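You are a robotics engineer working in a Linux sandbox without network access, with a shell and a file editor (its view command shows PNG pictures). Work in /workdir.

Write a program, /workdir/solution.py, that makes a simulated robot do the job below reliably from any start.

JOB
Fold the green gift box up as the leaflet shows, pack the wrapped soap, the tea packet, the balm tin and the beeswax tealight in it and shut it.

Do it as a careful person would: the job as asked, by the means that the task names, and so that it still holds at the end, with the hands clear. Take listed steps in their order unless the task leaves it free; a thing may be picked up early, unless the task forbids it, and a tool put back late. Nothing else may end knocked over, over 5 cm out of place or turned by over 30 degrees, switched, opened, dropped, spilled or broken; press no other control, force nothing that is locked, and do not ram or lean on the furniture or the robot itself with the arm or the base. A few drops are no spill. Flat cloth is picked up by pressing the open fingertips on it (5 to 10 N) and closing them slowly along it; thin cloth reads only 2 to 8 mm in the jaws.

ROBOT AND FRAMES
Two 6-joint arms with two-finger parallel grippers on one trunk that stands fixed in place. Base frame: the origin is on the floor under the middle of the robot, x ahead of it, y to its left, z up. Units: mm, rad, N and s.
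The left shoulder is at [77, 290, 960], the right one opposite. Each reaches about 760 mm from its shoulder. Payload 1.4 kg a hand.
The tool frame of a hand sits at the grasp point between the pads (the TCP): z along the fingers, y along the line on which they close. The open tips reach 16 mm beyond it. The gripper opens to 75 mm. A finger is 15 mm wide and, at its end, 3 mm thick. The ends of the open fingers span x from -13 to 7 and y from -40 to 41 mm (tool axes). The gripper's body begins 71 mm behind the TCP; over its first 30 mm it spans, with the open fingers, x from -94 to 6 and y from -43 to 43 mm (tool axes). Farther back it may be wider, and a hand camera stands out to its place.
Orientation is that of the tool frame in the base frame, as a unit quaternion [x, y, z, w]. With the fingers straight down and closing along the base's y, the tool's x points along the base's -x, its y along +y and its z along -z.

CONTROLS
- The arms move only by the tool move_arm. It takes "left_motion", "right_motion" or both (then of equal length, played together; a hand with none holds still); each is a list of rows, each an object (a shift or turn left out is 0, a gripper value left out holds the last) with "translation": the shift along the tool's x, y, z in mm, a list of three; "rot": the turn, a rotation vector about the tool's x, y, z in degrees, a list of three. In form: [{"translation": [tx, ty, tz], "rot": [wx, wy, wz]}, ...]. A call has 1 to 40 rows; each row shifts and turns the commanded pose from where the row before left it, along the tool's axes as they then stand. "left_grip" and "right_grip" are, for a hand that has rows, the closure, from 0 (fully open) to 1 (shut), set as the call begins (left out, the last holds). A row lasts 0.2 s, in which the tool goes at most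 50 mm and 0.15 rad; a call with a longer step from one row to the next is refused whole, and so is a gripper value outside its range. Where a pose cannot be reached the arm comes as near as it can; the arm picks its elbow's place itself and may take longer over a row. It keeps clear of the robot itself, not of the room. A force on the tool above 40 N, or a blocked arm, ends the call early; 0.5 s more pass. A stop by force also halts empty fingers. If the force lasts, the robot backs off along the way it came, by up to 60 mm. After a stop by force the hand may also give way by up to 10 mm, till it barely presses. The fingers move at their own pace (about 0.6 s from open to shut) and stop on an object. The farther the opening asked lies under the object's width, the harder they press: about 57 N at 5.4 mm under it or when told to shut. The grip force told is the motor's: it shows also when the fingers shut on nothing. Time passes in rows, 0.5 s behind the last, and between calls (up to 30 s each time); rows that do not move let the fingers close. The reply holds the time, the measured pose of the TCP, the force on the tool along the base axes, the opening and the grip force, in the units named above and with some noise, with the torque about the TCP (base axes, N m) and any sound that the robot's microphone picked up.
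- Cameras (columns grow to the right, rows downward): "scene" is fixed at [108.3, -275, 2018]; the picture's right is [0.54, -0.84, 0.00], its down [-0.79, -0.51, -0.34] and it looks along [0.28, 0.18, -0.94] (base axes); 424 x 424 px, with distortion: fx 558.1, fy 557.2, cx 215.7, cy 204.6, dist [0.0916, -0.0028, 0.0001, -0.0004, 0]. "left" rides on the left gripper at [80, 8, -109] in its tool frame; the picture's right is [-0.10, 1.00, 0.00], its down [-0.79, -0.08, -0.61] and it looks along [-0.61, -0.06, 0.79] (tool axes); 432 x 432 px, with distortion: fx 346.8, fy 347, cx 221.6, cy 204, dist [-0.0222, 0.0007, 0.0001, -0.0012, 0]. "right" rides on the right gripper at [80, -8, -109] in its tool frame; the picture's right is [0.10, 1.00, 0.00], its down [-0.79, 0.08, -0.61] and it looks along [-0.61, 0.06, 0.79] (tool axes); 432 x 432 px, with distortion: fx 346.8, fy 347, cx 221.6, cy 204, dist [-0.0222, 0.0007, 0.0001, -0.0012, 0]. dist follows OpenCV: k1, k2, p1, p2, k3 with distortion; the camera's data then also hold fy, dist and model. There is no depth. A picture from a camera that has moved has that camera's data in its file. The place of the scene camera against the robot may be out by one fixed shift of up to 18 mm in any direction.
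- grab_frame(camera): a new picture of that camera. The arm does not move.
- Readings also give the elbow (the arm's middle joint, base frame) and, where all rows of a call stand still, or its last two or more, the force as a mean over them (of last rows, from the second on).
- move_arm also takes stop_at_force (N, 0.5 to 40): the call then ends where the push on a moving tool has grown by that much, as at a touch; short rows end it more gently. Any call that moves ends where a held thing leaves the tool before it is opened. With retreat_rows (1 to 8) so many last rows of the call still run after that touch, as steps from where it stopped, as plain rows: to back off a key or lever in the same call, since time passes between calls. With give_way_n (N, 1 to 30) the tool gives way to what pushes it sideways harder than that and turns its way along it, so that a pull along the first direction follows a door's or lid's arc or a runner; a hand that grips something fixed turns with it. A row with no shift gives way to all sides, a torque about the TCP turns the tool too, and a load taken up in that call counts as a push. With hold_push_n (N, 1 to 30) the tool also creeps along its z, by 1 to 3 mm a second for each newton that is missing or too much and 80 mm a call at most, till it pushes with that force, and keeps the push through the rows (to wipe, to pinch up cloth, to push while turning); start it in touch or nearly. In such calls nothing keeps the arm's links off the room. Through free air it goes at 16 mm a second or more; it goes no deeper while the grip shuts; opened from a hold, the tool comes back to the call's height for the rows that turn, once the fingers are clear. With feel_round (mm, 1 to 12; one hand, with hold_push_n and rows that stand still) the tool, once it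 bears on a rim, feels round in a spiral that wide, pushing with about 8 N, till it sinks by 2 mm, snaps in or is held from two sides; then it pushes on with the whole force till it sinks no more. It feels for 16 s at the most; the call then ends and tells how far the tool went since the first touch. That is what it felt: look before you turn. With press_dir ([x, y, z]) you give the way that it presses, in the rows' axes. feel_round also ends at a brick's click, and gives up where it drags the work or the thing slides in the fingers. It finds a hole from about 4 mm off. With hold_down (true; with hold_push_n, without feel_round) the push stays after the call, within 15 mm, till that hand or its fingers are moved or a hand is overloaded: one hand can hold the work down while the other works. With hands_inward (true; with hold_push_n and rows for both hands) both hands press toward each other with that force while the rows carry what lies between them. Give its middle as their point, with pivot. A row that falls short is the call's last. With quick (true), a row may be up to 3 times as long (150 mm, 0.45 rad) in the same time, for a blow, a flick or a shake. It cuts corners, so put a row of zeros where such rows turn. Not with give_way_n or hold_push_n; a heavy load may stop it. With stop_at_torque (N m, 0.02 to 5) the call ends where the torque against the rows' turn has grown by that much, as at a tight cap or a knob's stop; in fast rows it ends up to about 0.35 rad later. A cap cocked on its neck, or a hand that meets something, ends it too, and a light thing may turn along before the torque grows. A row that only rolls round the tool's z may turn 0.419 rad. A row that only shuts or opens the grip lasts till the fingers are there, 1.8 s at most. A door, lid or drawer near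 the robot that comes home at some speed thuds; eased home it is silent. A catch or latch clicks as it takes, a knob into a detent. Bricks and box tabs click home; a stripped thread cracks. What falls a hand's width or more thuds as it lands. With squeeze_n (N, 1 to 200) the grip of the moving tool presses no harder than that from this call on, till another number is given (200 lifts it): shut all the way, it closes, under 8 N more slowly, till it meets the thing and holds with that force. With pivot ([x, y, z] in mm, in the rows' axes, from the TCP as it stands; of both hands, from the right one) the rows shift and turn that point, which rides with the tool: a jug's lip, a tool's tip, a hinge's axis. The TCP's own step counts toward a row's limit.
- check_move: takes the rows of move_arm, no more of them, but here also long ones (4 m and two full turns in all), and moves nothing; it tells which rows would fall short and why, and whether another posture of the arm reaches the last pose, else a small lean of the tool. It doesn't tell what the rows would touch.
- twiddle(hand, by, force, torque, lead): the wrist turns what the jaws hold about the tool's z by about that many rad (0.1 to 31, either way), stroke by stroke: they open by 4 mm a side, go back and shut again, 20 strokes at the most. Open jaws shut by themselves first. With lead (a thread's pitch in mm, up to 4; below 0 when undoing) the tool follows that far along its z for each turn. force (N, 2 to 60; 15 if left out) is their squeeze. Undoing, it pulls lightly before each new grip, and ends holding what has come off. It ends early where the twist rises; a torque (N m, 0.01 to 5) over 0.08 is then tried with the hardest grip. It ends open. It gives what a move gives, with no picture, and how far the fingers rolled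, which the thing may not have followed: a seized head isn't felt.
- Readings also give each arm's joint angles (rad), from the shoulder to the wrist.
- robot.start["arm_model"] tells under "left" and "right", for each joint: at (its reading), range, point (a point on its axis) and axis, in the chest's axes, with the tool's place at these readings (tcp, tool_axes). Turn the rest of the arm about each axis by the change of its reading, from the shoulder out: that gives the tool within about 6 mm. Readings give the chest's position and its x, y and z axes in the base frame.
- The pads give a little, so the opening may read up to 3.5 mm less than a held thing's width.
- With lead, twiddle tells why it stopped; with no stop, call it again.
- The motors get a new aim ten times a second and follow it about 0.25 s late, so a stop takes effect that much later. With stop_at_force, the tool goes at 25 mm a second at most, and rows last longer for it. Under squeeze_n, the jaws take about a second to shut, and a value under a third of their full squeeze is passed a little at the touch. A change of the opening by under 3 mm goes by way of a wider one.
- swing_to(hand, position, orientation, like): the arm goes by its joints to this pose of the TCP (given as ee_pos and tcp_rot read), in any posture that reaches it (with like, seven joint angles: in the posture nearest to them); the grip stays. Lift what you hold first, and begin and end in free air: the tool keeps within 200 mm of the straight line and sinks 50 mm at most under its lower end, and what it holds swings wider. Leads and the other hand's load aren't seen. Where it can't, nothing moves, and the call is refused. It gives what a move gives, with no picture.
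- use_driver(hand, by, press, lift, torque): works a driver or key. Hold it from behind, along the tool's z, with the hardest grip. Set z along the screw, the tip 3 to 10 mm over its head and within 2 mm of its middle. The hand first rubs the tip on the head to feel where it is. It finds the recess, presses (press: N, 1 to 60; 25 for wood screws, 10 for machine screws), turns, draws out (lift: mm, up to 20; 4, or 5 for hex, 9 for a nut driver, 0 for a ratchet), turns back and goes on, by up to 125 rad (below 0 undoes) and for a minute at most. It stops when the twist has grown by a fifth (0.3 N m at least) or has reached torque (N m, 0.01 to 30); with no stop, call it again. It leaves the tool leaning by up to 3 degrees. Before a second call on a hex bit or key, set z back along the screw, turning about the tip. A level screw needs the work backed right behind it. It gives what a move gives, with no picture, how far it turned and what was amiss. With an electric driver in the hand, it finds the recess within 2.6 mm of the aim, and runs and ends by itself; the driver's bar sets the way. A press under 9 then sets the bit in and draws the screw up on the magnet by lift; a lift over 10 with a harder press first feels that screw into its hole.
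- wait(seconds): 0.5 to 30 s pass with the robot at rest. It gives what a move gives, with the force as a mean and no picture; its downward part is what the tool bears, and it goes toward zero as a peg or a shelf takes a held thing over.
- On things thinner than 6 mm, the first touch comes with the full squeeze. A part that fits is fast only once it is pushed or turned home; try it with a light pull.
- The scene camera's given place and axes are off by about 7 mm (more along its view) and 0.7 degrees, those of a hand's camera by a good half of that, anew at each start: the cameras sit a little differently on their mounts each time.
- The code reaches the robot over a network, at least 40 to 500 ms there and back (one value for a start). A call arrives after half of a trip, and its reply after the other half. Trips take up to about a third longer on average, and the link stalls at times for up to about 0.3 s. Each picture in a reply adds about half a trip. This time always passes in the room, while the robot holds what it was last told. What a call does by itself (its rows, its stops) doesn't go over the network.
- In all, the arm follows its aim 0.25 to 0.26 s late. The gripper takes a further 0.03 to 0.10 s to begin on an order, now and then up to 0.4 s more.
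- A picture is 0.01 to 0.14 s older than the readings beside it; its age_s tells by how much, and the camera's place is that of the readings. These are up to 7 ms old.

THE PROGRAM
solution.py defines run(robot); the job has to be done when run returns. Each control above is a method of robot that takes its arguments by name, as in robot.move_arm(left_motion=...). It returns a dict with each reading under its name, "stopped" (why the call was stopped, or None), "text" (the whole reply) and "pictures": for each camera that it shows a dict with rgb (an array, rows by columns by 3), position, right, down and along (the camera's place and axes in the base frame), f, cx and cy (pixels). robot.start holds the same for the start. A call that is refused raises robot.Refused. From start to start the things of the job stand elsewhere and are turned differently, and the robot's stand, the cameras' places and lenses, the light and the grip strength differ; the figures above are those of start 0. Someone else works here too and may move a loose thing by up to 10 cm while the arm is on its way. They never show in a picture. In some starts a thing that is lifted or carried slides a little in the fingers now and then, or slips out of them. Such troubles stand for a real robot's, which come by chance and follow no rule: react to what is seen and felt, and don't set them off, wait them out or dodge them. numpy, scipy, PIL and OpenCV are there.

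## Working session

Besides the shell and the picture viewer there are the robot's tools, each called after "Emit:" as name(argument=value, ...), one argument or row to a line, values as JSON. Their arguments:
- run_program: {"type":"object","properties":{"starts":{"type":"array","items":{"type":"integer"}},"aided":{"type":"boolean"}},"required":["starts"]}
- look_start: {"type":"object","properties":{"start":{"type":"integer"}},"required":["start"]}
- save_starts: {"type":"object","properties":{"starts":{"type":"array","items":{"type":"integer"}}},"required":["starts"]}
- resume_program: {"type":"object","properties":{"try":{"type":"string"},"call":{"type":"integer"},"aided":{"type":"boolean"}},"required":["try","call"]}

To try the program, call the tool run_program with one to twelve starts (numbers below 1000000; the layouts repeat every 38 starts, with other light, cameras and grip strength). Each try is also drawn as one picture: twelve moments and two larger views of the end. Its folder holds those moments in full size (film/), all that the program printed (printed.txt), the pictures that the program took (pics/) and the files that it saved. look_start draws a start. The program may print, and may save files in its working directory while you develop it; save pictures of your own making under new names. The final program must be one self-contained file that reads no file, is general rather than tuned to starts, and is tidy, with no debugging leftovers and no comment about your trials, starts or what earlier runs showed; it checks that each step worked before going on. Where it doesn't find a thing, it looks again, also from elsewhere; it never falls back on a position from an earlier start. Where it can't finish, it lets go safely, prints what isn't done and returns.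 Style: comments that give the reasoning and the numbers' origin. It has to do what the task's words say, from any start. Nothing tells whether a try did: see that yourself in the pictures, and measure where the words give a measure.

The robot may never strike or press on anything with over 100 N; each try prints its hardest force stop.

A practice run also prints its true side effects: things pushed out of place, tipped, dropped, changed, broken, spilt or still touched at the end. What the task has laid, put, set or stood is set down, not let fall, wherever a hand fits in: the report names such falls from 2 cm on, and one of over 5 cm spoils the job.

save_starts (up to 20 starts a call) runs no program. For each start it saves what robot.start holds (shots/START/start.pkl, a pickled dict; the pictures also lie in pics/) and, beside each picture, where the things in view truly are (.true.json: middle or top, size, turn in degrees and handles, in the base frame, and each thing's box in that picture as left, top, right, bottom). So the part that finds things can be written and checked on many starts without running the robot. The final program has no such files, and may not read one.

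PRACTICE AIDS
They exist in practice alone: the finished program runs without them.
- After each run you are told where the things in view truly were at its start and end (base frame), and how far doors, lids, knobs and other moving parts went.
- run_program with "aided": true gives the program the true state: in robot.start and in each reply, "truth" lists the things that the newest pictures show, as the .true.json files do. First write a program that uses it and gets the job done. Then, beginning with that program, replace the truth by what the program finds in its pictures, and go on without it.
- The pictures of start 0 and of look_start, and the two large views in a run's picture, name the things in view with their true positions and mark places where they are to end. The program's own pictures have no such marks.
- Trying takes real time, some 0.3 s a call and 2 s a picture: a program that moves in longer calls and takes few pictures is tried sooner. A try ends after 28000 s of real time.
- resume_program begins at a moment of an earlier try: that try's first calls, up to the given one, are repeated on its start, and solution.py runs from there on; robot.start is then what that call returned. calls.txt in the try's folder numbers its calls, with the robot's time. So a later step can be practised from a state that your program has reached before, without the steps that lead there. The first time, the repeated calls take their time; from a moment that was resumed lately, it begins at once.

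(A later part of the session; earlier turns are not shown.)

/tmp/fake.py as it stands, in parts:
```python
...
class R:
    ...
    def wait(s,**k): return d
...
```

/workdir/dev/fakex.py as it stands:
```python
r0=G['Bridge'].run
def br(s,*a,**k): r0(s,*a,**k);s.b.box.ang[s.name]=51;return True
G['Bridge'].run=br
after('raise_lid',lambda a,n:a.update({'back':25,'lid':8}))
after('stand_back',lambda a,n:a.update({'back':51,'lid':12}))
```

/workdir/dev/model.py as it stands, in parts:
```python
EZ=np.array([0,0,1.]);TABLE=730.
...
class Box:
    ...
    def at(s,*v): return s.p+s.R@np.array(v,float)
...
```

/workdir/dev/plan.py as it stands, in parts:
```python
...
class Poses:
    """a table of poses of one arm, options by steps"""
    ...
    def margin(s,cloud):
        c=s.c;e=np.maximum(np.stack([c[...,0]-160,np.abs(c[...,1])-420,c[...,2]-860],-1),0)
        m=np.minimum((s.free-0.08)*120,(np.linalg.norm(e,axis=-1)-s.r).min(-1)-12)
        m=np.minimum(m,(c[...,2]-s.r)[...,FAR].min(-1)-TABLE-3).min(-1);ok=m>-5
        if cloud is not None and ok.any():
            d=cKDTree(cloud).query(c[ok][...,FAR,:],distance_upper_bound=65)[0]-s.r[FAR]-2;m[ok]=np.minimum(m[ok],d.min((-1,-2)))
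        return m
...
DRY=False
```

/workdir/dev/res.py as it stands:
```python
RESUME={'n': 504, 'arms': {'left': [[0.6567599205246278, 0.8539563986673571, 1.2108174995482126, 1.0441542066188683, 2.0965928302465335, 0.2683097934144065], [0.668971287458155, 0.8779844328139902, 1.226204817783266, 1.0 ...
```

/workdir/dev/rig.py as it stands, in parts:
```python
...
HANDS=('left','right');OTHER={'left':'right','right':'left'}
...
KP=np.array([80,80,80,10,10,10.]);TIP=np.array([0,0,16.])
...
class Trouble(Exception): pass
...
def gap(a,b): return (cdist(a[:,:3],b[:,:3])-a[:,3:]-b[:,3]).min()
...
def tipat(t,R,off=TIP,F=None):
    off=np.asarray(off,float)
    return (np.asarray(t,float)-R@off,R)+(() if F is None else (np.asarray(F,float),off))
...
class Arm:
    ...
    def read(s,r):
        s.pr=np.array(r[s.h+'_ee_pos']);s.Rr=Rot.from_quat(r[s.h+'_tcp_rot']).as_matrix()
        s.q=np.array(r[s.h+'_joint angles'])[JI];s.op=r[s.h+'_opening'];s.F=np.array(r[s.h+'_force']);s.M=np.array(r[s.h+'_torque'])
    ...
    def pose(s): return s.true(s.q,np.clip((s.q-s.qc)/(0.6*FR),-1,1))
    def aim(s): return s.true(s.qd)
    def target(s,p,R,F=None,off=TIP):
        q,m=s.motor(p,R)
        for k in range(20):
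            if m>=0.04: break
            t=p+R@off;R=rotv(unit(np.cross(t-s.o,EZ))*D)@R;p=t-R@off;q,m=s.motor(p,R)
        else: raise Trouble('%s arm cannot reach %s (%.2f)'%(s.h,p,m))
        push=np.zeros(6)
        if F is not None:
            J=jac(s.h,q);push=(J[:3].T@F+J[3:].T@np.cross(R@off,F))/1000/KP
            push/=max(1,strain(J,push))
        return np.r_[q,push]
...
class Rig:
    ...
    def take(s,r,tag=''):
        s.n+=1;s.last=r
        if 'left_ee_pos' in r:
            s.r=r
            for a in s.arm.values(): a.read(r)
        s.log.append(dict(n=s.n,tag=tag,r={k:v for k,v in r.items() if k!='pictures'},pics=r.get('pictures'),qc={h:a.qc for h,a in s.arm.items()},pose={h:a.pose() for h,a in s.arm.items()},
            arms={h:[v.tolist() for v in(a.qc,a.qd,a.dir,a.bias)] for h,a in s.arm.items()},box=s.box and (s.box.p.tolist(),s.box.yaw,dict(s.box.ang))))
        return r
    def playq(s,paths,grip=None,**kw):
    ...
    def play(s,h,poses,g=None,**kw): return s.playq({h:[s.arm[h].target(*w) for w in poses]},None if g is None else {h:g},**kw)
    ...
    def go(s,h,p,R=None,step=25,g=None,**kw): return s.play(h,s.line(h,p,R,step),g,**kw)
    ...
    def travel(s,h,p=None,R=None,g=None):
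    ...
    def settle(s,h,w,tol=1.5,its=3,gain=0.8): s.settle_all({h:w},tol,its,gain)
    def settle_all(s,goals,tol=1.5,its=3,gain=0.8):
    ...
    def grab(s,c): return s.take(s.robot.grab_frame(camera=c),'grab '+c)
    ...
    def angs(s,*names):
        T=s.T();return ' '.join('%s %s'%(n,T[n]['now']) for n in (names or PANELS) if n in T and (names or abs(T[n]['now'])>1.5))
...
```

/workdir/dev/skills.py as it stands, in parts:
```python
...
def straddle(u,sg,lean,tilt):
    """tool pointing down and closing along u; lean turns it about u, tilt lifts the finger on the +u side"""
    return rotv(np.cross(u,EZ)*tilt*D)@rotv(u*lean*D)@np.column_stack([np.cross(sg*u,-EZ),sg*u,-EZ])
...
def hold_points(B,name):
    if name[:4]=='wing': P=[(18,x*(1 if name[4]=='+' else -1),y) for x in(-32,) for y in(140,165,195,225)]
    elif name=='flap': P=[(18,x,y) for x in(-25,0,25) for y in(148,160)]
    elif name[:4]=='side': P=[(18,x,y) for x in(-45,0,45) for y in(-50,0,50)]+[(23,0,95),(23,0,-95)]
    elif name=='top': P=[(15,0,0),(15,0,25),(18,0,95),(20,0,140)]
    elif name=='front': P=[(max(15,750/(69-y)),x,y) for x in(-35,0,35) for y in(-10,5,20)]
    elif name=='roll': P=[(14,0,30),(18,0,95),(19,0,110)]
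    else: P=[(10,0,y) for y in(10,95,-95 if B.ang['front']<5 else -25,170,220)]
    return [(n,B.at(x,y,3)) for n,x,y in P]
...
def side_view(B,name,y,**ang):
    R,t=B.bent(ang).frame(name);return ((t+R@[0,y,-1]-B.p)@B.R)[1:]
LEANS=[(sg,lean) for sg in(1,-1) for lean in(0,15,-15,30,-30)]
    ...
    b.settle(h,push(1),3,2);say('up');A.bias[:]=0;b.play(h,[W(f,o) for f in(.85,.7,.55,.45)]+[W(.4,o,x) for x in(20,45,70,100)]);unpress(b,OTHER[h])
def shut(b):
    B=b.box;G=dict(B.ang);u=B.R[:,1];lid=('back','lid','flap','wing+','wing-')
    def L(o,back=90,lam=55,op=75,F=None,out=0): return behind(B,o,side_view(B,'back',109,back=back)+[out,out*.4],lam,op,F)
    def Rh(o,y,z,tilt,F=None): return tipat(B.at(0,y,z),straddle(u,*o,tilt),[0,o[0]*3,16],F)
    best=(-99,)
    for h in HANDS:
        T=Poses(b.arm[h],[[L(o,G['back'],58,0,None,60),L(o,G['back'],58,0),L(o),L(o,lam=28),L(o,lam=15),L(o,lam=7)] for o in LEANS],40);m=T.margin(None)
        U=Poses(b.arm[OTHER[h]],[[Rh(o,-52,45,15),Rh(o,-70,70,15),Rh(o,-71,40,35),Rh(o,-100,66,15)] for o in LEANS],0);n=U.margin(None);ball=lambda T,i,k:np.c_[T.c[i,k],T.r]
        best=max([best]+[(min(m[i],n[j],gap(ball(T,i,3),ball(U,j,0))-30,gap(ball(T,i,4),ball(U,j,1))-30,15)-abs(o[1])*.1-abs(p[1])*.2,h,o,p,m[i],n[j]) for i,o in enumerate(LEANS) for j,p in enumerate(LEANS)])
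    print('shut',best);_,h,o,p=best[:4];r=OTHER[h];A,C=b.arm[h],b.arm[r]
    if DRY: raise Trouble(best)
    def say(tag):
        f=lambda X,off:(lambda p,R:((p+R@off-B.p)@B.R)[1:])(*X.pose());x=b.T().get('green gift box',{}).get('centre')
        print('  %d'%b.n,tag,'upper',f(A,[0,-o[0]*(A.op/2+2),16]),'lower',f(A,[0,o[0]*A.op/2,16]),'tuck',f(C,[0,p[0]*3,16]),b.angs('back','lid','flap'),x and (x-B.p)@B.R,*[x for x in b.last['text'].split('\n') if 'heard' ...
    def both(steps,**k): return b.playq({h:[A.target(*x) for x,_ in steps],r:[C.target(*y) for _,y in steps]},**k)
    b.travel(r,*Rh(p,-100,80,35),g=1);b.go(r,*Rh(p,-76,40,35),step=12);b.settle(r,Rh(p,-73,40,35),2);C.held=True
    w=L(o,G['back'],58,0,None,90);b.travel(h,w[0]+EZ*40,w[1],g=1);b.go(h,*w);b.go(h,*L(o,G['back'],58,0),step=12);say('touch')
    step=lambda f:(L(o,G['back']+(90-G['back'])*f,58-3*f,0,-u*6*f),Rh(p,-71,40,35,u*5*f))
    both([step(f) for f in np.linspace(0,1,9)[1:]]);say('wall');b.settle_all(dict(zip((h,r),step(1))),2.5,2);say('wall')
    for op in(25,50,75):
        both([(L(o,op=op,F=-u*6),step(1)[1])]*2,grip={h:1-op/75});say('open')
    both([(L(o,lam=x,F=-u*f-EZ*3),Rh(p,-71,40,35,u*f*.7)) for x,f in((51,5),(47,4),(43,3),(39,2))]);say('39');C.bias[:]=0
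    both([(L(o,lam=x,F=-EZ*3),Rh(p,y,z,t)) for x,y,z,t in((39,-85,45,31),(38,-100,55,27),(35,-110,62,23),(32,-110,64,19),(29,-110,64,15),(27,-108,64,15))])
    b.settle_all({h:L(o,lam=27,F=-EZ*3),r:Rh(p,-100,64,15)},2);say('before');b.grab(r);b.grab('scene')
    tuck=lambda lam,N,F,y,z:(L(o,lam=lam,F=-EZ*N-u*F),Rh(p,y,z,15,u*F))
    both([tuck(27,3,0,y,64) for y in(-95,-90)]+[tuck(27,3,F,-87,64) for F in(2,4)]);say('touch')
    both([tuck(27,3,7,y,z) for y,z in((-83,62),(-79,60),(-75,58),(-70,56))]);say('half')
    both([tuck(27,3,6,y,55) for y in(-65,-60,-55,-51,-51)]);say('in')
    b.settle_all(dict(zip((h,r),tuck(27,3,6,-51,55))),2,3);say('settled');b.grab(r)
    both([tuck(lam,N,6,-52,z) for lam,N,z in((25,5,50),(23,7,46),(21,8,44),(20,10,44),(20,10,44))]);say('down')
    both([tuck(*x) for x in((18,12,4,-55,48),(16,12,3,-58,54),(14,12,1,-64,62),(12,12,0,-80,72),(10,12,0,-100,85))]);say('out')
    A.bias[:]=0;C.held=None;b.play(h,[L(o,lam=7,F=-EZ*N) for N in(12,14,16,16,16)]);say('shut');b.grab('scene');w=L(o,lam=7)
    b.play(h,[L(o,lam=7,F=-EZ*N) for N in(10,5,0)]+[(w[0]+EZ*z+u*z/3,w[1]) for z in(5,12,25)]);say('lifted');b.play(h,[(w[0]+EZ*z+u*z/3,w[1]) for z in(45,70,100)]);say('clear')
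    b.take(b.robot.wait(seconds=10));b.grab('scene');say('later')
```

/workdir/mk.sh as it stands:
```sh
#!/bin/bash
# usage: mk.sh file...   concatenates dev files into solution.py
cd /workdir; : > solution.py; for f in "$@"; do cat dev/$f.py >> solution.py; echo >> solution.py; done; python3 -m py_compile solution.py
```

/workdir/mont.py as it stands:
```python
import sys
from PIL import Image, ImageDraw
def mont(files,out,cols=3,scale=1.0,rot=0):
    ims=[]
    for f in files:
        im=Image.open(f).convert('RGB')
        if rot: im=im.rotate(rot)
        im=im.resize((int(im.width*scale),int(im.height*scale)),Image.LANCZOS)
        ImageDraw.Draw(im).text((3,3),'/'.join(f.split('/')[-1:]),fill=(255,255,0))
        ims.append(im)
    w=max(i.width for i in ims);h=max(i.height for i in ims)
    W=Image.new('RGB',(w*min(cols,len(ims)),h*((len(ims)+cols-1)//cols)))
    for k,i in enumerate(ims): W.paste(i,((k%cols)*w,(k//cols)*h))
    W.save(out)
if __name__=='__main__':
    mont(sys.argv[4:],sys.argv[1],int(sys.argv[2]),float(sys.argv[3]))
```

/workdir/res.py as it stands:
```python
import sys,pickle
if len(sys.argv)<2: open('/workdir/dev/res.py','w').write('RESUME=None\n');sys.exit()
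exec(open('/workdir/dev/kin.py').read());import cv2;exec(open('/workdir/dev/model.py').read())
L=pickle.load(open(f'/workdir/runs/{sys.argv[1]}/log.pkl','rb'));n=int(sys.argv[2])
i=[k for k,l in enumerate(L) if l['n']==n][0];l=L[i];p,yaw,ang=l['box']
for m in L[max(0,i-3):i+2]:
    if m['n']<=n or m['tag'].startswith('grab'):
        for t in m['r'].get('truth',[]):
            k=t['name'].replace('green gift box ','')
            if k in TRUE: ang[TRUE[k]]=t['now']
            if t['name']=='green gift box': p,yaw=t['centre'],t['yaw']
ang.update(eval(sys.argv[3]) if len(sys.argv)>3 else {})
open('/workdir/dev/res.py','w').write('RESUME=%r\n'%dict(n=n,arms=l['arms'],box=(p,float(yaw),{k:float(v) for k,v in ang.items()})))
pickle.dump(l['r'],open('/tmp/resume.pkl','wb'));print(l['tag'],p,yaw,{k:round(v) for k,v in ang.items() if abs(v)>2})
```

Emit:
resume_program(
  try="043_start19",
  call=504,
  aided=true,
)

```text
start 19: the program ran to its end; ended at 967 s after 3 calls; force stops 0; side effects: none; picture: runs/051_start19/film.png
truly, at the start (base frame, mm): green gift box middle [396.0, -121.0, 731.0], turned 9.0 degrees; wrapped soap middle [287.0, 224.0, 739.0], turned -91.0 degrees; green gift box inside top [395.0, -120.0, 733.0], turned 9.0 degrees; tea packet middle [340.0, 333.0, 739.0], turned -2.0 degrees; balm tin middle [415.0, 407.0, 739.0], turned -110.0 degrees; beeswax tealight middle [462.0, 180.0, 738.0], turned -125.0 degrees; green gift box left back ear middle [272.0, -47.0, 731.0], turned to 0.0 degrees (shut 90.0, open 0.0); green gift box left lid wing middle [268.0, 46.0, 731.0], turned to 0.0 degrees (shut 90.0, open 0.0); green gift box lid flap middle [354.0, 142.0, 731.0], turned to 0.0 degrees (shut 90.0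, open 0.0); green gift box back wall middle [381.0, -29.0, 731.0], turned to -0.0 degrees (shut 90.0, open 0.0); green gift box lid middle [367.0, 59.0, 731.0], turned to -0.0 degrees (shut 90.0, open 0.0); green gift box left side middle [286.0, -139.0, 731.0], turned to 0.0 degrees (shut 90.0, open 0.0); green gift box right lid wing middle [466.0, 77.0, 731.0], turned to 0.0 degrees (shut 90.0, open 0.0); green gift box left front ear middle [301.0, -232.0, 731.0], turned to -0.0 degrees (shut 90.0, open 0.0); green gift box right back ear middle [491.0, -12.0, 731.0], turned to 0.0 degrees (shut 90.0, open 0.0); mould tube middle [302.0, 520.0, 772.0], turned -90.0 degrees
truly, at the end (base frame, mm): green gift box middle [361.0, -152.0, 732.0], turned -18.0 degrees; wrapped soap middle [287.0, 224.0, 739.0], turned -91.0 degrees; green gift box inside top [362.0, -150.0, 733.0], turned -18.0 degrees; tea packet middle [340.0, 333.0, 739.0], turned -2.0 degrees; balm tin middle [415.0, 407.0, 739.0], turned -110.0 degrees; beeswax tealight middle [462.0, 180.0, 738.0], turned -125.0 degrees; green gift box lid flap middle [440.0, 94.0, 748.0], turned to 52.9 degrees (shut 90.0, open 0.0); green gift box lid middle [417.0, 22.0, 731.0], turned to 0.0 degrees (shut 90.0, open 0.0); green gift box left lid wing middle [340.0, 49.0, 750.0], turned to 93.3 degrees (shut 90.0, open 0.0); green gift box right lid wing middle [494.0, 0.0, 750.0], turned to 96.4 degrees (shut 90.0, open 0.0); green gift box back wall middle [390.0, -63.0, 732.0], turned to -0.0 degrees (shut 90.0, open 0.0); box leaflet middle [639.0, 80.0, 863.0], turned -89.0 degrees; green gift box left back ear middle [326.0, -65.0, 756.0], turned to 76.5 degrees (shut 90.0, open 0.0); green gift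 box right back ear middle [439.0, -105.0, 756.0], turned to 84.7 degrees (shut 90.0, open 0.0); green gift box wall top middle [341.0, -215.0, 781.0], turned to 85.4 degrees (shut 90.0, open 0.0); green gift box front wall middle [340.0, -218.0, 756.0], turned to 89.4 degrees (shut 90.0, open 0.0)
truly, parts that move: green gift box left back ear turns from 90 (shut) to 0 (open) degrees: 0 at the start, 0 to 76.5 on the way, 76.5 at the end; green gift box left lid wing turns from 90 (shut) to 0 (open) degrees: 0 at the start, 0 to 93.3 on the way, 93.3 at the end; green gift box lid flap turns from 90 (shut) to 0 (open) degrees: 0 at the start, 0 to 52.9 on the way, 52.9 at the end; green gift box back wall turns from 90 (shut) to 0 (open) degrees: -0 at the start, -0 to -0 on the way, -0 at the end; green gift box lid turns from 90 (shut) to 0 (open) degrees: -0 at the start, -0 to -0 on the way, 0 at the end; green gift box left side turns from 90 (shut) to 0 (open) degrees: 0 at the start, 0 to 0 on the way, 0 at the end; green gift box right lid wing turns from 90 (shut) to 0 (open) degrees: 0 at the start, 0 to 96.4 on the way, 96.4 at the end; green gift box left front ear turns from 90 (shut) to 0 (open) degrees: -0 at the start, -0 to -0 on the way, -0 at the end
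sync left [ 0.5  0.4  1.5 12.8 -1.3  0.4]
sync right [ 1.3 -0.   1.   0.9 -1.4  0.3]
507 box [ 361. -152.] -18.0 0 front 89 top 85 inner 94 flap 53 side+ 89 fear+ 90 bear+ 85 wing+ 96 side- 90 fear- 90 bear- 76 wing- 93
TROUBLE no way to reach (np.float64(-17.35802921041378), array([  4.3,  16.1, -12.2]))
```

```bash
cd /workdir; python3 - <<'E'
s=open('dev/skills.py').read()
s=s.replace("else: P=[(10,0,y) for y in(10,95,-95 if B.ang['front']<5 else -25,170,220)]","elif B.ang['front']>80: return [(10,B.at(x,-65,53)) for x in(-50,0,50)]+[(10,B.at(x,-20,3)) for x in(-40,40)]\n    else: P=[(10,0,y) for y in(10,95,-95,170,220)]")
open('dev/skills.py','w').write(s)
E
./mk.sh kin cam cal0 res model rig plan skills f1; python3 /tmp/fake.py 19 | grep -v "^  [0-9]" | tail
```

```text
sync left [-1.6 -0.1  0.8 -0.1 -1.3 -1.6]
sync right [ 1.   0.7 -0.5  1.7  0.6  1. ]
pair 6 left [ 8.8 25.7 13.1] (-1, -12, -2, -30) [ 50. -65.  53.] pitch 10
  hold 20 [2.1 0.  1. ]
pair -6 left [-4.5 -3.5  8.6] (1, 0) [-20.  -5.   3.] pitch 18
  hold 20 [2.1 0.  1. ]
shut (6.0, 'left', (1, -30), (1, 30), np.float64(16.263208775873636), np.float64(15.936457676818987))
calls 51 cpu 3
```

Emit:
resume_program(
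  try="043_start19",
  call=504,
  aided=true,
)

```text
start 19: the program ran to its end; ended at 1113 s after 84 calls; force stops 0; side effects: none; picture: runs/052_start19/film.png
truly, at the start (base frame, mm): green gift box middle [396.0, -121.0, 731.0], turned 9.0 degrees; wrapped soap middle [287.0, 224.0, 739.0], turned -91.0 degrees; green gift box inside top [395.0, -120.0, 733.0], turned 9.0 degrees; tea packet middle [340.0, 333.0, 739.0], turned -2.0 degrees; balm tin middle [415.0, 407.0, 739.0], turned -110.0 degrees; beeswax tealight middle [462.0, 180.0, 738.0], turned -125.0 degrees; green gift box left back ear middle [272.0, -47.0, 731.0], turned to 0.0 degrees (shut 90.0, open 0.0); green gift box left lid wing middle [268.0, 46.0, 731.0], turned to 0.0 degrees (shut 90.0, open 0.0); green gift box lid flap middle [354.0, 142.0, 731.0], turned to 0.0 degrees (shut 90.0, open 0.0); green gift box back wall middle [381.0, -29.0, 731.0], turned to -0.0 degrees (shut 90.0, open 0.0); green gift box lid middle [367.0, 59.0, 731.0], turned to -0.0 degrees (shut 90.0, open 0.0); green gift box left side middle [286.0, -139.0, 731.0], turned to 0.0 degrees (shut 90.0, open 0.0); green gift box right lid wing middle [466.0, 77.0, 731.0], turned to 0.0 degrees (shut 90.0, open 0.0); green gift box left front ear middle [301.0, -232.0, 731.0], turned to -0.0 degrees (shut 90.0, open 0.0); green gift box right back ear middle [491.0, -12.0, 731.0], turned to 0.0 degrees (shut 90.0, open 0.0); mould tube middle [302.0, 520.0, 772.0], turned -90.0 degrees
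truly, at the end (base frame, mm): green gift box middle [341.0, -313.0, 731.0], turned -3.0 degrees; wrapped soap middle [287.0, 224.0, 739.0], turned -91.0 degrees; green gift box inside top [341.0, -312.0, 733.0], turned -3.0 degrees; tea packet middle [340.0, 333.0, 739.0], turned -2.0 degrees; balm tin middle [415.0, 407.0, 739.0], turned -110.0 degrees; green gift box left back ear middle [286.0, -245.0, 756.0], turned to 91.8 degrees (shut 90.0, open 0.0); green gift box lid flap middle [350.0, -156.0, 898.0], turned to 48.5 degrees (shut 90.0, open 0.0); green gift box left lid wing middle [267.0, -190.0, 835.0], turned to 93.1 degrees (shut 90.0, open 0.0); green gift box lid middle [349.0, -180.0, 823.0], turned to 14.5 degrees (shut 90.0, open 0.0); green gift box back wall middle [346.0, -227.0, 749.0], turned to 46.7 degrees (shut 90.0, open 0.0); green gift box left side middle [254.0, -308.0, 756.0], turned to 89.8 degrees (shut 90.0, open 0.0); green gift box right back ear middle [404.0, -250.0, 756.0], turned to 86.5 degrees (shut 90.0, open 0.0); green gift box wall top middle [337.0, -379.0, 780.0], turned to 94.4 degrees (shut 90.0, open 0.0); green gift box inner wall middle [337.0, -375.0, 756.0], turned to 84.8 degrees (shut 90.0, open 0.0); green gift box right lid wing middle [428.0, -199.0, 835.0], turned to 94.3 degrees (shut 90.0, open 0.0); green gift box front wall middle [337.0, -383.0, 756.0], turned to 89.4 degrees (shut 90.0, open 0.0)
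truly, parts that move: green gift box left back ear turns from 90 (shut) to 0 (open) degrees: 0 at the start, 0 to 160.1 on the way, 91.8 at the end; green gift box left lid wing turns from 90 (shut) to 0 (open) degrees: 0 at the start, 0 to 93.3 on the way, 93.1 at the end; green gift box lid flap turns from 90 (shut) to 0 (open) degrees: 0 at the start, 0 to 67.4 on the way, 48.5 at the end; green gift box back wall turns from 90 (shut) to 0 (open) degrees: -0 at the start, -0.6 to 90.9 on the way, 46.7 at the end; green gift box lid turns from 90 (shut) to 0 (open) degrees: -0 at the start, -0 to 34.6 on the way, 14.5 at the end; green gift box left side turns from 90 (shut) to 0 (open) degrees: 0 at the start, 0 to 90.1 on the way, 89.8 at the end; green gift box right lid wing turns from 90 (shut) to 0 (open) degrees: 0 at the start, 0 to 96.4 on the way, 94.3 at the end; green gift box left front ear turns from 90 (shut) to 0 (open) degrees: -0 at the start, -0 to -0 on the way, -0 at the end
ar+ 99.2 bear- 99.8 [361.0, -153.0, 731.0]
553 box [ 361. -153.] -19.0 0 front 89 top 95 inner 84 back 42 lid 5 flap 53 side+ 90 fear+ 90 bear+ 86 wing+ 96 side- 90 fear- 90 bear- 92 wing- 93
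shut (np.float64(4.3240709267783615), 'left', (1, -30), (1, 0), np.float64(11.712796451132363), np.float64(44.210597812763694))
  559 touch upper [99.8 27.8] lower [100.9  26.1] tuck [-72.2  39.4] back 50.6 lid 5.2 [0.9 0.3 2. ]
  560 wall upper [73.  34.5] lower [74.2 32.9] tuck [-69.7  39.6] back 90.5 lid 5.1 [0.3 2.2 2. ]
  562 wall upper [68.4 44.2] lower [69.6 42.6] tuck [-74.2  38.4] back 90.5 lid 5.1 [-0.9 -0.3  6. ]
  563 open upper [57.9 79.8] lower [72.8 57.6] tuck [-78.9  37.1] back 90.5 lid 4.8 [ 6.  1. 26.]
  564 open upper [ 38.  120.8] lower [65.5 77.3] tuck [-81.4  35.3] back 90.5 lid 5.0 [10.4  0.4 50. ]
  565 open upper [ 13.3 152.1] lower [51.9 85.9] tuck [-80.9  35.3] back 90.5 lid 5.2 [ 3.8 -1.9 71. ]
  566 39 upper [ 10.3 124.7] lower [67.  72.9] tuck [-84.1  33.2] back 90.6 lid 34.6 flap 52.8 [ 3.8 -1.9 33. ]
  570 before upper [ 3.9 72.1] lower [72.3 37.9] tuck [-100.4   63.4] back 55.0 lid 15.9 flap 49.9 [  -9.9 -118.7    2. ]
  573 touch upper [-17.8  82.9] lower [48.2 44.3] tuck [-75.2  67.1] back 55.8 lid 15.9 flap 49.9 [ -11.  -133.9    2. ]
  574 half upper [-35.8  96.2] lower [27.6 53.8] tuck [-44.9  65.2] back 55.8 lid 18.6 flap 49.9 [  18.8 -146.9    1. ]
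  575 in upper [-34.3  95.7] lower [29.3 53.2] tuck [-35.5  62.9] back 53.1 lid 26.2 flap 48.5 [  30.5 -137.6    1. ]
  578 settled upper [ 1.4 74.5] lower [69.8 39.6] tuck [-46.   55.1] back 52.6 lid 16.0 flap 48.4 [  26.3 -134.8    1. ]
  580 down upper [ 8.  38.4] lower [81.3 15.5] tuck [-46.9  44.4] back 50.6 lid 15.4 flap 48.4 [  26.4 -141.1    2. ]
  581 out upper [41.   6.8] lower [117.6   4.2] tuck [-115.5   81.6] back 46.9 lid 14.6 [  26.4 -141.1    1. ]
  582 shut upper [34.5  2.7] lower [110.6   3.4] tuck [-117.2   82. ] back 47.0 lid 14.6 [  26.4 -141.1    1. ]
  584 lifted upper [ 6.  69.4] lower [82.2 60.6] tuck [-117.4   82.1] back 50.9 lid 15.3 flap 48.5 [  33.2 -157.8    2. ]
  585 clear upper [ 25.  156.1] lower [101.1 145.7] tuck [-117.4   82.1] back 46.7 lid 14.5 flap 48.5 [  33.2 -157.8    1. ]
  587 later upper [ 27.6 155.3] lower [103.8 145.5] tuck [-117.9   81.8] back 46.7 lid 14.5 flap 48.5 [  33.2 -157.8    1. ]
588 box [ 341. -313.] -3.0 0 front 89 top 94 inner 85 back 47 lid 14 flap 48 side+ 90 fear+ 90 bear+ 86 wing+ 94 side- 90 fear- 90 bear- 92 wing- 93
```

```bash
cd /workdir; sed -n 1,32p runs/052_start19/printed.txt | cut -c1-200; ls runs/052_start19/film runs/052_start19/pics | head -40; grep -n "5[45][0-9] " runs/052_start19/calls.txt | tail -14
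```

```text
sync left [ 0.5  0.4  1.5 12.8 -1.3  0.4]
sync right [ 1.3 -0.   1.   0.9 -1.4  0.3]
507 box [ 361. -152.] -18.0 0 front 89 top 85 inner 94 flap 53 side+ 89 fear+ 90 bear+ 85 wing+ 96 side- 90 fear- 90 bear- 76 wing- 93
pair 6 left [ 8.8 25.7 13.1] (-1, -12, -2, -30) [ 50. -65.  53.] pitch 10
  hold 20 [-0.8 -0.9 11.4]
  517 pinched 2.2 bear- 76.5 side- 90.0
  519 90 [ 1.7 -1.  -1.5] op 2.0 M 0.1 bear- 90.6 side- 89.8
  522 165 [4.3 0.7 0.2] op 2.7 M 1.13 bear- 160.1 side- 89.6
529 box [ 362. -151.] -18.0 0 front 90 top 95 inner 84 flap 53 side+ 90 fear+ 90 bear+ 85 wing+ 96 side- 90 fear- 90 bear- 92 wing- 93
pair -6 left [ 1.5 -2.8 19.8] (1, -15) [-20.  -5.   3.] pitch 25
  hold 18 [ 0.8  0.7 11. ]
  536 flap tip [254.    4.3] back 0.0 lid -0.0 flap 52.8 bear- 91.4 [362.0, -151.0, 731.0]
  537 lift tip [232.4  74.6] back 14.9 lid 13.3 flap 52.8 bear- 91.4 [362.0, -151.0, 731.0]
  538 lift tip [188.2 132.9] back 37.6 lid 14.8 flap 52.8 bear- 91.4 [361.0, -151.0, 731.0]
  539 let go tip [290.3  64.9] back 11.8 lid -0.0 flap 52.8 bear+ 85.6 bear- 91.4 [361.0, -151.0, 731.0]
  541 behind tip [290.4  28.9] back 11.8 lid -0.0 flap 52.8 bear+ 85.6 bear- 91.4 [361.0, -151.0, 731.0]
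  543 under tip [147.3  57.8] back 29.6 lid 16.5 flap 67.4 bear- 91.4 [361.0, -152.0, 731.0]
  544 f tip [106.8  57.9] back 56.2 lid 7.8 bear+ 87.4 bear- 91.4 [361.0, -153.0, 731.0]
  545 f tip [81.4 66.5] back 78.9 lid 7.4 bear+ 88.9 bear- 91.4 [361.0, -153.0, 731.0]
  546 f tip [64.9 68.6] back 90.6 lid 14.4 bear+ 90.7 bear- 91.5 [361.0, -153.0, 731.0]
  548 up tip [62.3 68.7] back 90.9 lid 19.2 bear+ 99.2 bear- 99.8 [361.0, -153.0, 731.0]
553 box [ 361. -153.] -19.0 0 front 89 top 95 inner 84 back 42 lid 5 flap 53 side+ 90 fear+ 90 bear+ 86 wing+ 96 side- 90 fear- 90 bear- 92 wing- 93
shut (np.float64(4.3240709267783615), 'left', (1, -30), (1, 0), np.float64(11.712796451132363), np.float64(44.210597812763694))
  559 touch upper [99.8 27.8] lower [100.9  26.1] tuck [-72.2  39.4] back 50.6 lid 5.2 [0.9 0.3 2. ]
  560 wall upper [73.  34.5] lower [74.2 32.9] tuck [-69.7  39.6] back 90.5 lid 5.1 [0.3 2.2 2. ]
  562 wall upper [68.4 44.2] lower [69.6 42.6] tuck [-74.2  38.4] back 90.5 lid 5.1 [-0.9 -0.3  6. ]
  563 open upper [57.9 79.8] lower [72.8 57.6] tuck [-78.9  37.1] back 90.5 lid 4.8 [ 6.  1. 26.]
  564 open upper [ 38.  120.8] lower [65.5 77.3] tuck [-81.4  35.3] back 90.5 lid 5.0 [10.4  0.4 50. ]
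  565 open upper [ 13.3 152.1] lower [51.9 85.9] tuck [-80.9  35.3] back 90.5 lid 5.2 [ 3.8 -1.9 71. ]
  566 39 upper [ 10.3 124.7] lower [67.  72.9] tuck [-84.1  33.2] back 90.6 lid 34.6 flap 52.8 [ 3.8 -1.9 33. ]
  570 before upper [ 3.9 72.1] lower [72.3 37.9] tuck [-100.4   63.4] back 55.0 lid 15.9 flap 49.9 [  -9.9 -118.7    2. ]
  573 touch upper [-17.8  82.9] lower [48.2 44.3] tuck [-75.2  67.1] back 55.8 lid 15.9 flap 49.9 [ -11.  -133.9    2. ]
runs/052_start19/film:
00_962s.png
01_966s.png
02_1007s.png
03_1007s.png
04_1031s.png
05_1054s.png
06_1083s.png
07_1097s.png
08_1112s.png
09_1112s.png
10_1112s.png
11_1113s.png

runs/052_start19/pics:
571_scene.json
571_scene.png
576_left.json
576_left.png
587_left.json
587_left.png
593_scene.json
593_scene.png
605_scene.json
605_scene.png
617_scene.json
617_scene.png
635_right.json
635_right.png
636_scene.json
636_scene.png
643_right.json
643_right.png
647_scene.json
647_scene.png
651_scene.json
651_scene.png
652_scene.json
652_scene.png
546:546 1040.2 s move_arm
547:547 1041.4 s move_arm
548:548 1042.6 s move_arm
549:549 1045.0 s move_arm
550:550 1047.2 s move_arm
551:551 1050.6 s move_arm
552:552 1053.2 s move_arm
553:553 1053.5 s grab_frame
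554:554 1056.1 s move_arm
555:555 1057.7 s move_arm
556:556 1058.9 s move_arm
557:557 1062.5 s move_arm
558:558 1063.8 s move_arm
559:559 1066.3 s move_arm
```

View /workdir/runs/052_start19/film.png

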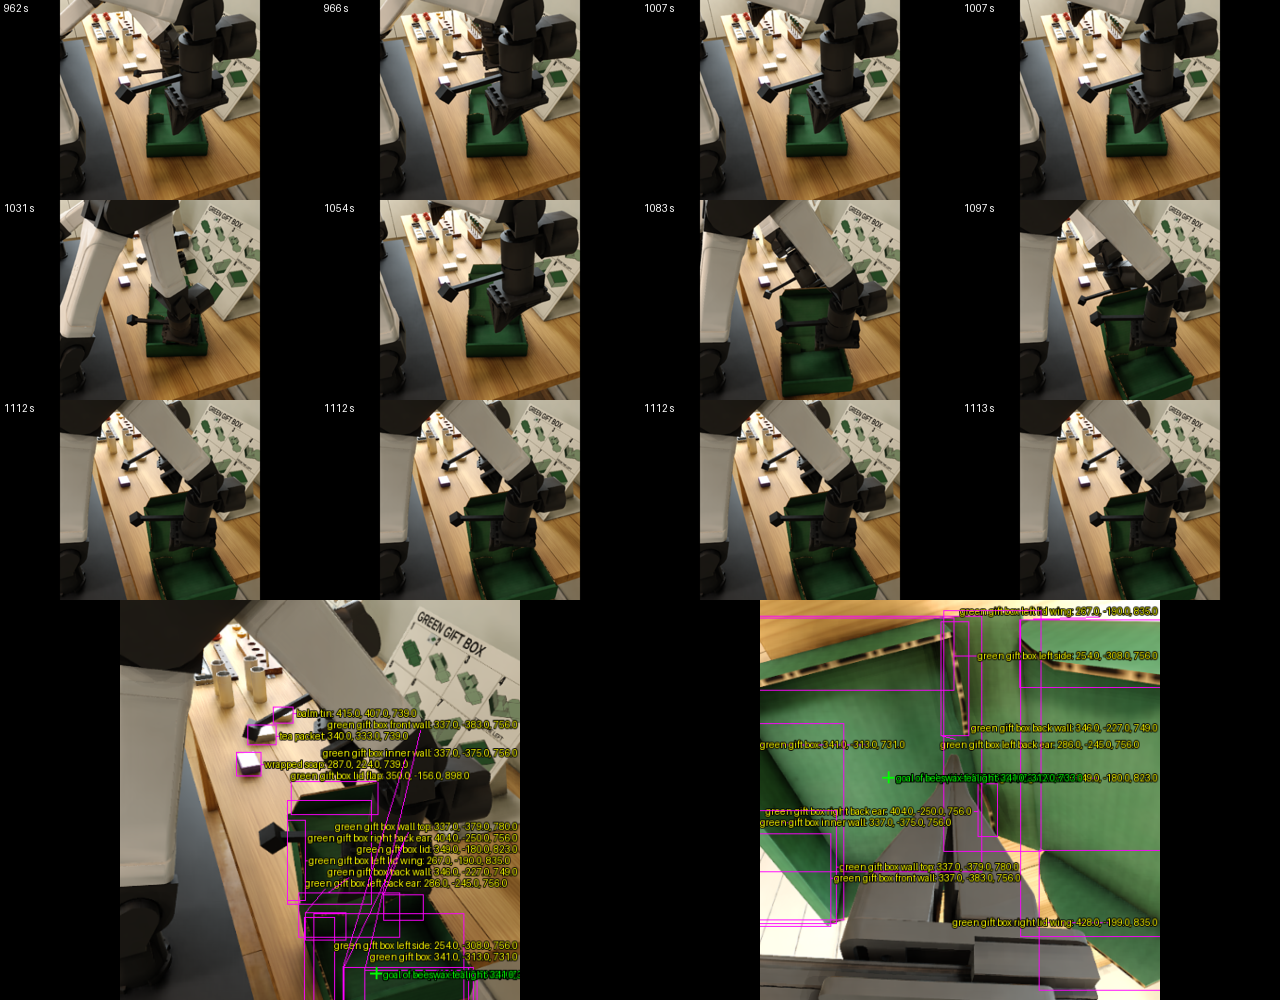

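```bash
cd /workdir; python3 - <<'E'
s=open('dev/rig.py').read()
s=s.replace("def target(s,p,R,F=None,off=TIP):","def target(s,p,R,F=None,off=TIP,F2=np.zeros(3),off2=TIP):")
s=s.replace("push=(J[:3].T@F+J[3:].T@np.cross(R@off,F))/1000/KP\n            push/=","push=(J[:3].T@(F+F2)+J[3:].T@(np.cross(R@off,F)+np.cross(R@off2,F2)))/1000/KP\n            push/=")
open('dev/rig.py','w').write(s)
s=open('dev/skills.py').read()
a=s.index("def shut(b):")
s=s[:a]+'''def shut(b):
    B=b.box;G=dict(B.ang);u=B.R[:,1];f2=lambda y,z:u*y+EZ*z
    def L(o,back,lid,r,lam,F=(0,0),N=0,out=0):
        sg,lean=o;v=side_view(B,'lid',118+r,back=back,lid=lid)+[out,out*.3]
        return tipat(B.at(0,*v),straddle(u,sg,lean,-lam),[0,-sg*38.5,16],f2(*F))+(-u*N,np.array([0,sg*37.5,16]))
    def T(o,lid,Fz=3.5,N=0):
        """upper finger on the lid, lower one behind the back wall"""
        r=brentq(lambda r:np.linalg.norm(side_view(B,'lid',118+r,back=90,lid=lid)-[71,39])-76,40,90);v=side_view(B,'lid',118+r,back=90,lid=lid)-[71,39]
        return L(o,90,lid,r,np.arctan2(v[1],-v[0])/D,(0,-Fz),N)
    def Rh(o,y,z,tilt,F=(0,0)): return tipat(B.at(0,y,z),straddle(u,*o,tilt),[0,o[0]*3,16],f2(*F))
    best=(-99,)
    for h in HANDS:
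        V=Poses(b.arm[h],[[L(o,G['back'],G['lid'],85,48,out=50),L(o,G['back'],G['lid'],85,48),L(o,90,15,85,48),T(o,63),T(o,76),T(o,90)] for o in LEANS],75);m=V.margin(None)
        U=Poses(b.arm[OTHER[h]],[[Rh(o,-55,58,4),Rh(o,-53,40,12),Rh(o,-71,45,35),Rh(o,-105,80,0)] for o in LEANS],0);n=U.margin(None);ball=lambda T,i,k:np.c_[T.c[i,k],T.r]
        best=max([best]+[(min(m[i],n[j],gap(ball(V,i,3),ball(U,j,0))-30,gap(ball(V,i,4),ball(U,j,1))-30,15)-abs(o[1])*.2-abs(p[1])*.2,h,o,p,m[i],n[j]) for i,o in enumerate(LEANS) for j,p in enumerate(LEANS)])
    print('shut',best);_,h,o,p=best[:4];r=OTHER[h];A,C=b.arm[h],b.arm[r]
    if DRY: raise Trouble(best)
    def say(tag):
        f=lambda X,off:(lambda p,R:((p+R@off-B.p)@B.R)[1:])(*X.pose());x=b.T().get('green gift box',{}).get('centre')
        print('  %d'%b.n,tag,'upper',f(A,[0,-o[0]*(A.op/2+1),16]),'lower',f(A,[0,o[0]*A.op/2,16]),'tuck',f(C,[0,p[0]*3,16]),b.angs('back','lid','flap'),x and (x-B.p)@B.R,*[x for x in b.last['text'].split('\\n') if 'heard' in x])
    def both(steps,**k): return b.playq({h:[A.target(*x) for x,_ in steps],r:[C.target(*y) for _,y in steps]},**k)
    b.travel(r,*Rh(p,-100,80,35)[:2],g=1);b.go(r,*Rh(p,-76,45,35)[:2],step=12);b.settle(r,Rh(p,-72,45,35),2);C.held=True
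    w=L(o,G['back'],G['lid'],85,48,out=50);b.travel(h,w[0]+EZ*20,w[1],g=0);b.go(h,*w[:2]);b.go(h,*L(o,G['back'],G['lid'],85,48)[:2],step=12);say('touch')
    mix=lambda a,c,n:[np.array(a)+(np.array(c)-a)*k/n for k in range(1,n+1)]
    both([(L(o,bk,ld,85,48,(-1.5*f,-1.5*f)),Rh(p,-71,45,35,(f,0))) for bk,ld,f in mix((G['back'],G['lid'],0),(90,15,1),10)]);say('wall')
    both([(L(o,90,ld,rr,lam,(-2,-fz)),Rh(p,-71,45,35,(2,0))) for ld,rr,lam,fz in mix((15,85,48,2),(42,72,42,3.5),7)]);say('42');C.bias[:]=0
    both([(L(o,90,42,72,42,(-f,-3.5)),Rh(p,y,z,t)) for f,y,z,t in mix((1,-71,45,35),(0,-115,70,25),4)]);say('free')
    both([(T(o,ld),Rh(p,-115,z,t)) for ld,z,t in mix((45,70,25),(63,80,0),6)]);say('63')
    edge=lambda ph:side_view(B,'flap',287.5,back=90,lid=63,flap=ph)-[0,12]
    e=edge(G['flap']);b.settle_all({h:T(o,63),r:Rh(p,e[0]-12,e[1],0)},2);say('before');b.grab(r);b.grab('scene')
    both([(T(o,63,3.5,F),Rh(p,e[0]-d,e[1],0,(F,0))) for d,F in((8,0),(4,0),(0,1),(0,2))]);say('touch')
    def tuck(ph):
        F=min(6,2+(ph-G['flap'])/7);return T(o,63,3,F),Rh(p,*edge(ph),4*(ph-G['flap'])/55,(F,0))
    for a,c in((G['flap'],78),(78,108)):
        both([tuck(ph) for ph in np.linspace(a,c,6)[1:]]);say('fold %s'%edge(c))
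    b.settle_all(dict(zip((h,r),tuck(108))),2,3);say('settled');b.grab(r);e=edge(108)
    both([(T(o,ld,fz,5),Rh(p,y,z,t,(5,-1))) for ld,fz,y,z,t in mix((63,3,e[0],e[1],4),(75,7,-52,36,12),7)]);say('down')
    both([(T(o,ld,fz,N),Rh(p,y,z,12,(N,0))) for ld,fz,N,y,z in mix((75,9,5,-52,36),(82,13,2,-57,50),5)]);say('slip')
    both([(T(o,ld,13,N),Rh(p,y,z,12)) for ld,N,y,z in mix((82,2,-57,50),(86,0,-100,90),5)]);say('out')
    A.bias[:]=0;C.held=None;b.play(h,[T(o,90,N) for N in(12,14,16,16,16)]);say('shut');b.grab('scene');w=T(o,90)
    b.play(h,[T(o,90,N) for N in(10,5,0)]+[(w[0]+EZ*z+u*z/3,w[1]) for z in(5,12,25)]);say('lifted');b.play(h,[(w[0]+EZ*z+u*z/3,w[1]) for z in(45,70,100)]);say('clear')
    b.take(b.robot.wait(seconds=10));b.grab('scene');say('later')
'''
s="from scipy.optimize import brentq\n"+s
open('dev/skills.py','w').write(s)
E
python3 res.py 052_start19 552; ./mk.sh kin cam cal0 res model rig plan skills f1; python3 /tmp/fake.py 19 | cut -c1-120| tail -24
```

```text
move [361.0, -153.0, 732.0] -19.0 {'front': 89, 'top': 95, 'inner': 84, 'back': 42, 'lid': 5, 'flap': 53, 'side+': 90, 'fear+': 90, 'bear+': 86, 'wing+': 96, 'side-': 90, 'fear-': 90, 'bear-': 92, 'wing-': 93}
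sync left [-0.4  0.1 -0.3  0.1 -0.9 -0.4]
sync right [-0.5  1.5 -0.6  0.8 -0.5 -0.5]
shut (np.float64(-7.533265165841527), 'left', (1, -30), (1, 30), np.float64(47.190592611963666), np.float64(4.6887025660
  559 touch upper [166.6  96. ] lower [217.4  39.5] tuck [-77.4  45.3]  None
  560 wall upper [ 51.2 133.7] lower [102.1  77.2] tuck [-72.4  45.3]  None
  561 42 upper [ 24.4 106.5] lower [80.7 55.5] tuck [-72.4  45.3]  None
  562 free upper [ 24.3 106.6] lower [80.7 55.6] tuck [-113.7   69.6]  None
  563 63 upper [11.2 83.7] lower [72.6 39. ] tuck [-115.8   80.3]  None
  563 before upper [11.2 83.7] lower [72.6 39. ] tuck [-115.8   80.3]  None
  566 touch upper [11.2 83.5] lower [72.7 38.8] tuck [-84.8  80.9]  None
  567 fold [-73.1  65.9] upper [11.7 82.8] lower [73.2 38.2] tuck [-74.6  66.3]  None
  568 fold [-54.  56.] upper [11.7 82.7] lower [73.3 38.2] tuck [-55.5  56.4]  None
  568 settled upper [11.7 82.7] lower [73.3 38.2] tuck [-55.5  56.4]  None
  570 down upper [ 3.9 71.8] lower [72.8 39.7] tuck [-52.7  36.5]  None
  571 slip upper [ 0.1 64.2] lower [72.2 40. ] tuck [-56.1  49.5]  None
  572 out upper [-1.3 59.3] lower [72.2 40. ] tuck [-98.6  89.6]  None
  573 shut upper [-2.5 54.2] lower [72.2 40. ] tuck [-98.6  89.6]  None
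  575 lifted upper [ 2.8 77.7] lower [77.5 63.7] tuck [-98.6  89.6]  None
  576 clear upper [ 28.  152.1] lower [102.7 138.1] tuck [-98.6  89.6]  None
  578 later upper [ 28.  152.1] lower [102.7 138.1] tuck [-98.6  89.6]  None
calls 18 cpu 1
```

Emit:
resume_program(
  try="052_start19",
  call=552,
  aided=true,
)

```text
start 19: the program ran to its end; ended at 1113 s after 35 calls; force stops 0; side effects: none; picture: runs/053_start19/film.png
truly, at the start (base frame, mm): green gift box middle [396.0, -121.0, 731.0], turned 9.0 degrees; wrapped soap middle [287.0, 224.0, 739.0], turned -91.0 degrees; green gift box inside top [395.0, -120.0, 733.0], turned 9.0 degrees; tea packet middle [340.0, 333.0, 739.0], turned -2.0 degrees; balm tin middle [415.0, 407.0, 739.0], turned -110.0 degrees; beeswax tealight middle [462.0, 180.0, 738.0], turned -125.0 degrees; green gift box left back ear middle [272.0, -47.0, 731.0], turned to 0.0 degrees (shut 90.0, open 0.0); green gift box left lid wing middle [268.0, 46.0, 731.0], turned to 0.0 degrees (shut 90.0, open 0.0); green gift box lid flap middle [354.0, 142.0, 731.0], turned to 0.0 degrees (shut 90.0, open 0.0); green gift box back wall middle [381.0, -29.0, 731.0], turned to -0.0 degrees (shut 90.0, open 0.0); green gift box lid middle [367.0, 59.0, 731.0], turned to -0.0 degrees (shut 90.0, open 0.0); green gift box left side middle [286.0, -139.0, 731.0], turned to 0.0 degrees (shut 90.0, open 0.0); green gift box right lid wing middle [466.0, 77.0, 731.0], turned to 0.0 degrees (shut 90.0, open 0.0); green gift box left front ear middle [301.0, -232.0, 731.0], turned to -0.0 degrees (shut 90.0, open 0.0); green gift box right back ear middle [491.0, -12.0, 731.0], turned to 0.0 degrees (shut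 90.0, open 0.0); mould tube middle [302.0, 520.0, 772.0], turned -90.0 degrees
truly, at the end (base frame, mm): green gift box middle [353.0, -163.0, 732.0], turned -14.0 degrees; green gift box inside top [354.0, -161.0, 733.0], turned -14.0 degrees; beeswax tealight middle [459.0, 166.0, 738.0], turned -126.0 degrees; green gift box wall top middle [337.0, -227.0, 780.0], turned to 94.9 degrees (shut 90.0, open 0.0); green gift box front wall middle [336.0, -230.0, 756.0], turned to 89.4 degrees (shut 90.0, open 0.0); green gift box inner wall middle [338.0, -223.0, 756.0], turned to 84.3 degrees (shut 90.0, open 0.0); green gift box lid flap middle [339.0, -219.0, 754.0], turned to 84.5 degrees (shut 90.0, open 0.0); green gift box lid middle [355.0, -156.0, 777.0], turned to 95.1 degrees (shut 90.0, open 0.0); green gift box left lid wing middle [276.0, -138.0, 759.0], turned to 92.0 degrees (shut 90.0, open 0.0); green gift box left side middle [270.0, -141.0, 756.0], turned to 89.8 degrees (shut 90.0, open 0.0); green gift box back wall middle [371.0, -95.0, 756.0], turned to 87.6 degrees (shut 90.0, open 0.0); green gift box right lid wing middle [433.0, -178.0, 759.0], turned to 95.3 degrees (shut 90.0, open 0.0); green gift box right side middle [437.0, -184.0, 756.0], turned to 89.8 degrees (shut 90.0, open 0.0); green gift box left back ear middle [313.0, -84.0, 756.0], turned to 89.4 degrees (shut 90.0, open 0.0); box leaflet middle [641.0, 79.0, 863.0], turned -89.0 degrees
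truly, parts that move: green gift box left back ear turns from 90 (shut) to 0 (open) degrees: 0 at the start, 0 to 160.1 on the way, 89.4 at the end; green gift box left lid wing turns from 90 (shut) to 0 (open) degrees: 0 at the start, 0 to 93.3 on the way, 92 at the end; green gift box lid flap turns from 90 (shut) to 0 (open) degrees: 0 at the start, 0 to 109.9 on the way, 84.5 at the end; green gift box back wall turns from 90 (shut) to 0 (open) degrees: -0 at the start, -0.6 to 90.9 on the way, 87.6 at the end; green gift box lid turns from 90 (shut) to 0 (open) degrees: -0 at the start, -0 to 95.3 on the way, 95.1 at the end; green gift box left side turns from 90 (shut) to 0 (open) degrees: 0 at the start, 0 to 90.1 on the way, 89.8 at the end; green gift box right lid wing turns from 90 (shut) to 0 (open) degrees: 0 at the start, 0 to 96.4 on the way, 95.3 at the end; green gift box left front ear turns from 90 (shut) to 0 (open) degrees: -0 at the start, -0 to -0 on the way, -0 at the end
sync left [-0.3  2.4 -2.1  0.5 -2.9 -0.3]
sync right [ 1.5  1.7 -3.3  1.4 -3.1  1.6]
555 box [ 361. -153.] -19.0 0 front 89 top 95 inner 84 back 42 lid 5 flap 53 side+ 90 fear+ 90 bear+ 86 wing+ 96 side- 90 fear- 90 bear- 92 wing- 93
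shut (np.float64(-7.533265165841527), 'left', (1, -30), (1, 30), np.float64(47.190592611963666), np.float64(4.6887025660775))
  561 touch upper [165.2  92.6] lower [215.8  36. ] tuck [-71.1  44.1] back 46.2 lid 5.5 flap 52.9 [0.9 3.5 2. ]
  562 wall upper [ 50.8 125.7] lower [102.   69.8] tuck [-70.3  43.4] back 90.5 lid 16.5 flap 52.9 [-2.6  7.6  7. ]
  563 42 upper [25.9 95.2] lower [83.4 45.8] tuck [-68.1  43.7] back 90.6 lid 50.4 flap 52.9 [-2.9  5.3  1. ]
  564 free upper [26.4 94.6] lower [84.2 45.5] tuck [-113.8   66.9] back 90.5 lid 50.9 flap 52.9 [-2.9  5.3  1. ]
  565 63 upper [15.6 73.7] lower [78.1 30.6] tuck [-113.7   78.7] back 90.5 lid 70.6 flap 52.9 [-1.6  1.6  1. ]
  568 before upper [12.  77.9] lower [74.3 34.6] tuck [-96.  80.] back 90.5 lid 66.8 flap 52.9 [-0.6 -1.3  1. ]
  571 touch upper [ 7.3 82.7] lower [68.7 38. ] tuck [-83.4  81.2] lid 64.7 flap 64.8 [-1.2 -2.5  1. ]
  572 fold [-73.1  65.9] upper [-2.2 86.4] lower [58.2 40.5] tuck [-63.9  71. ] lid 66.6 flap 107.6 [ -0.5 -13.9   2. ]
  573 fold [-54.  56.] upper [-0.9 85.4] lower [59.6 39.5] tuck [-59.1  67. ] lid 72.1 flap 109.5 [ -0.2 -14.9   5. ]
  576 settled upper [ 9.5 81.1] lower [71.2 36.9] tuck [-52.8  54.8] lid 76.9 flap 103.8 [-3.5 -2.2  5. ]
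  578 down upper [ 6.  73.8] lower [74.3 41.3] tuck [-50.3  49.9] lid 73.5 flap 109.9 [-5.4  3.4  1. ]
  579 slip upper [ 6.2 68.4] lower [78.8 45.2] tuck [-51.5  50.2] lid 79.2 flap 109.2 [-5.4  3.4  1. ]
  580 out upper [-2.2 52.8] lower [71.8 34.5] tuck [-94.4  74.2] lid 95.3 flap 84.2 [ -4.3 -12.1   1. ]
  581 shut upper [-1.9 51.3] lower [73.2 37.5] tuck [-96.1  75.6] lid 94.1 flap 85.6 [ -4.3 -12.1   1. ]
  583 lifted upper [ 5.1 70.7] lower [80.1 56.8] tuck [-96.6  75.6] lid 95.1 flap 84.5 [ -4.3 -12.1   2. ]
  584 clear upper [ 28.4 159.4] lower [103.2 144.3] tuck [-96.6  75.6] lid 95.1 flap 84.5 [ -4.3 -12.1   2. ]
  586 later upper [ 31.9 158.2] lower [106.9 143.8] tuck [-96.9  76.3] lid 95.1 flap 84.5 [ -4.3 -12.1   2. ]
587 box [ 353. -163.] -14.0 0 front 89 top 95 inner 84 back 42 lid 95 flap 84 side+ 90 fear+ 90 bear+ 86 wing+ 95 side- 90 fear- 90 bear- 89 wing- 92
```

```bash
cd /workdir; ls runs/053_start19/pics/*.png; python3 mont.py /tmp/m.png 3 1.0 $(ls runs/053_start19/pics/*_right.png) $(ls runs/053_start19/pics/*_scene.png | tail -3) runs/053_start19/film/11*.png
```

```text
runs/053_start19/pics/621_scene.png
runs/053_start19/pics/635_right.png
runs/053_start19/pics/636_scene.png
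runs/053_start19/pics/643_right.png
runs/053_start19/pics/648_scene.png
runs/053_start19/pics/652_scene.png
runs/053_start19/pics/653_scene.png
```

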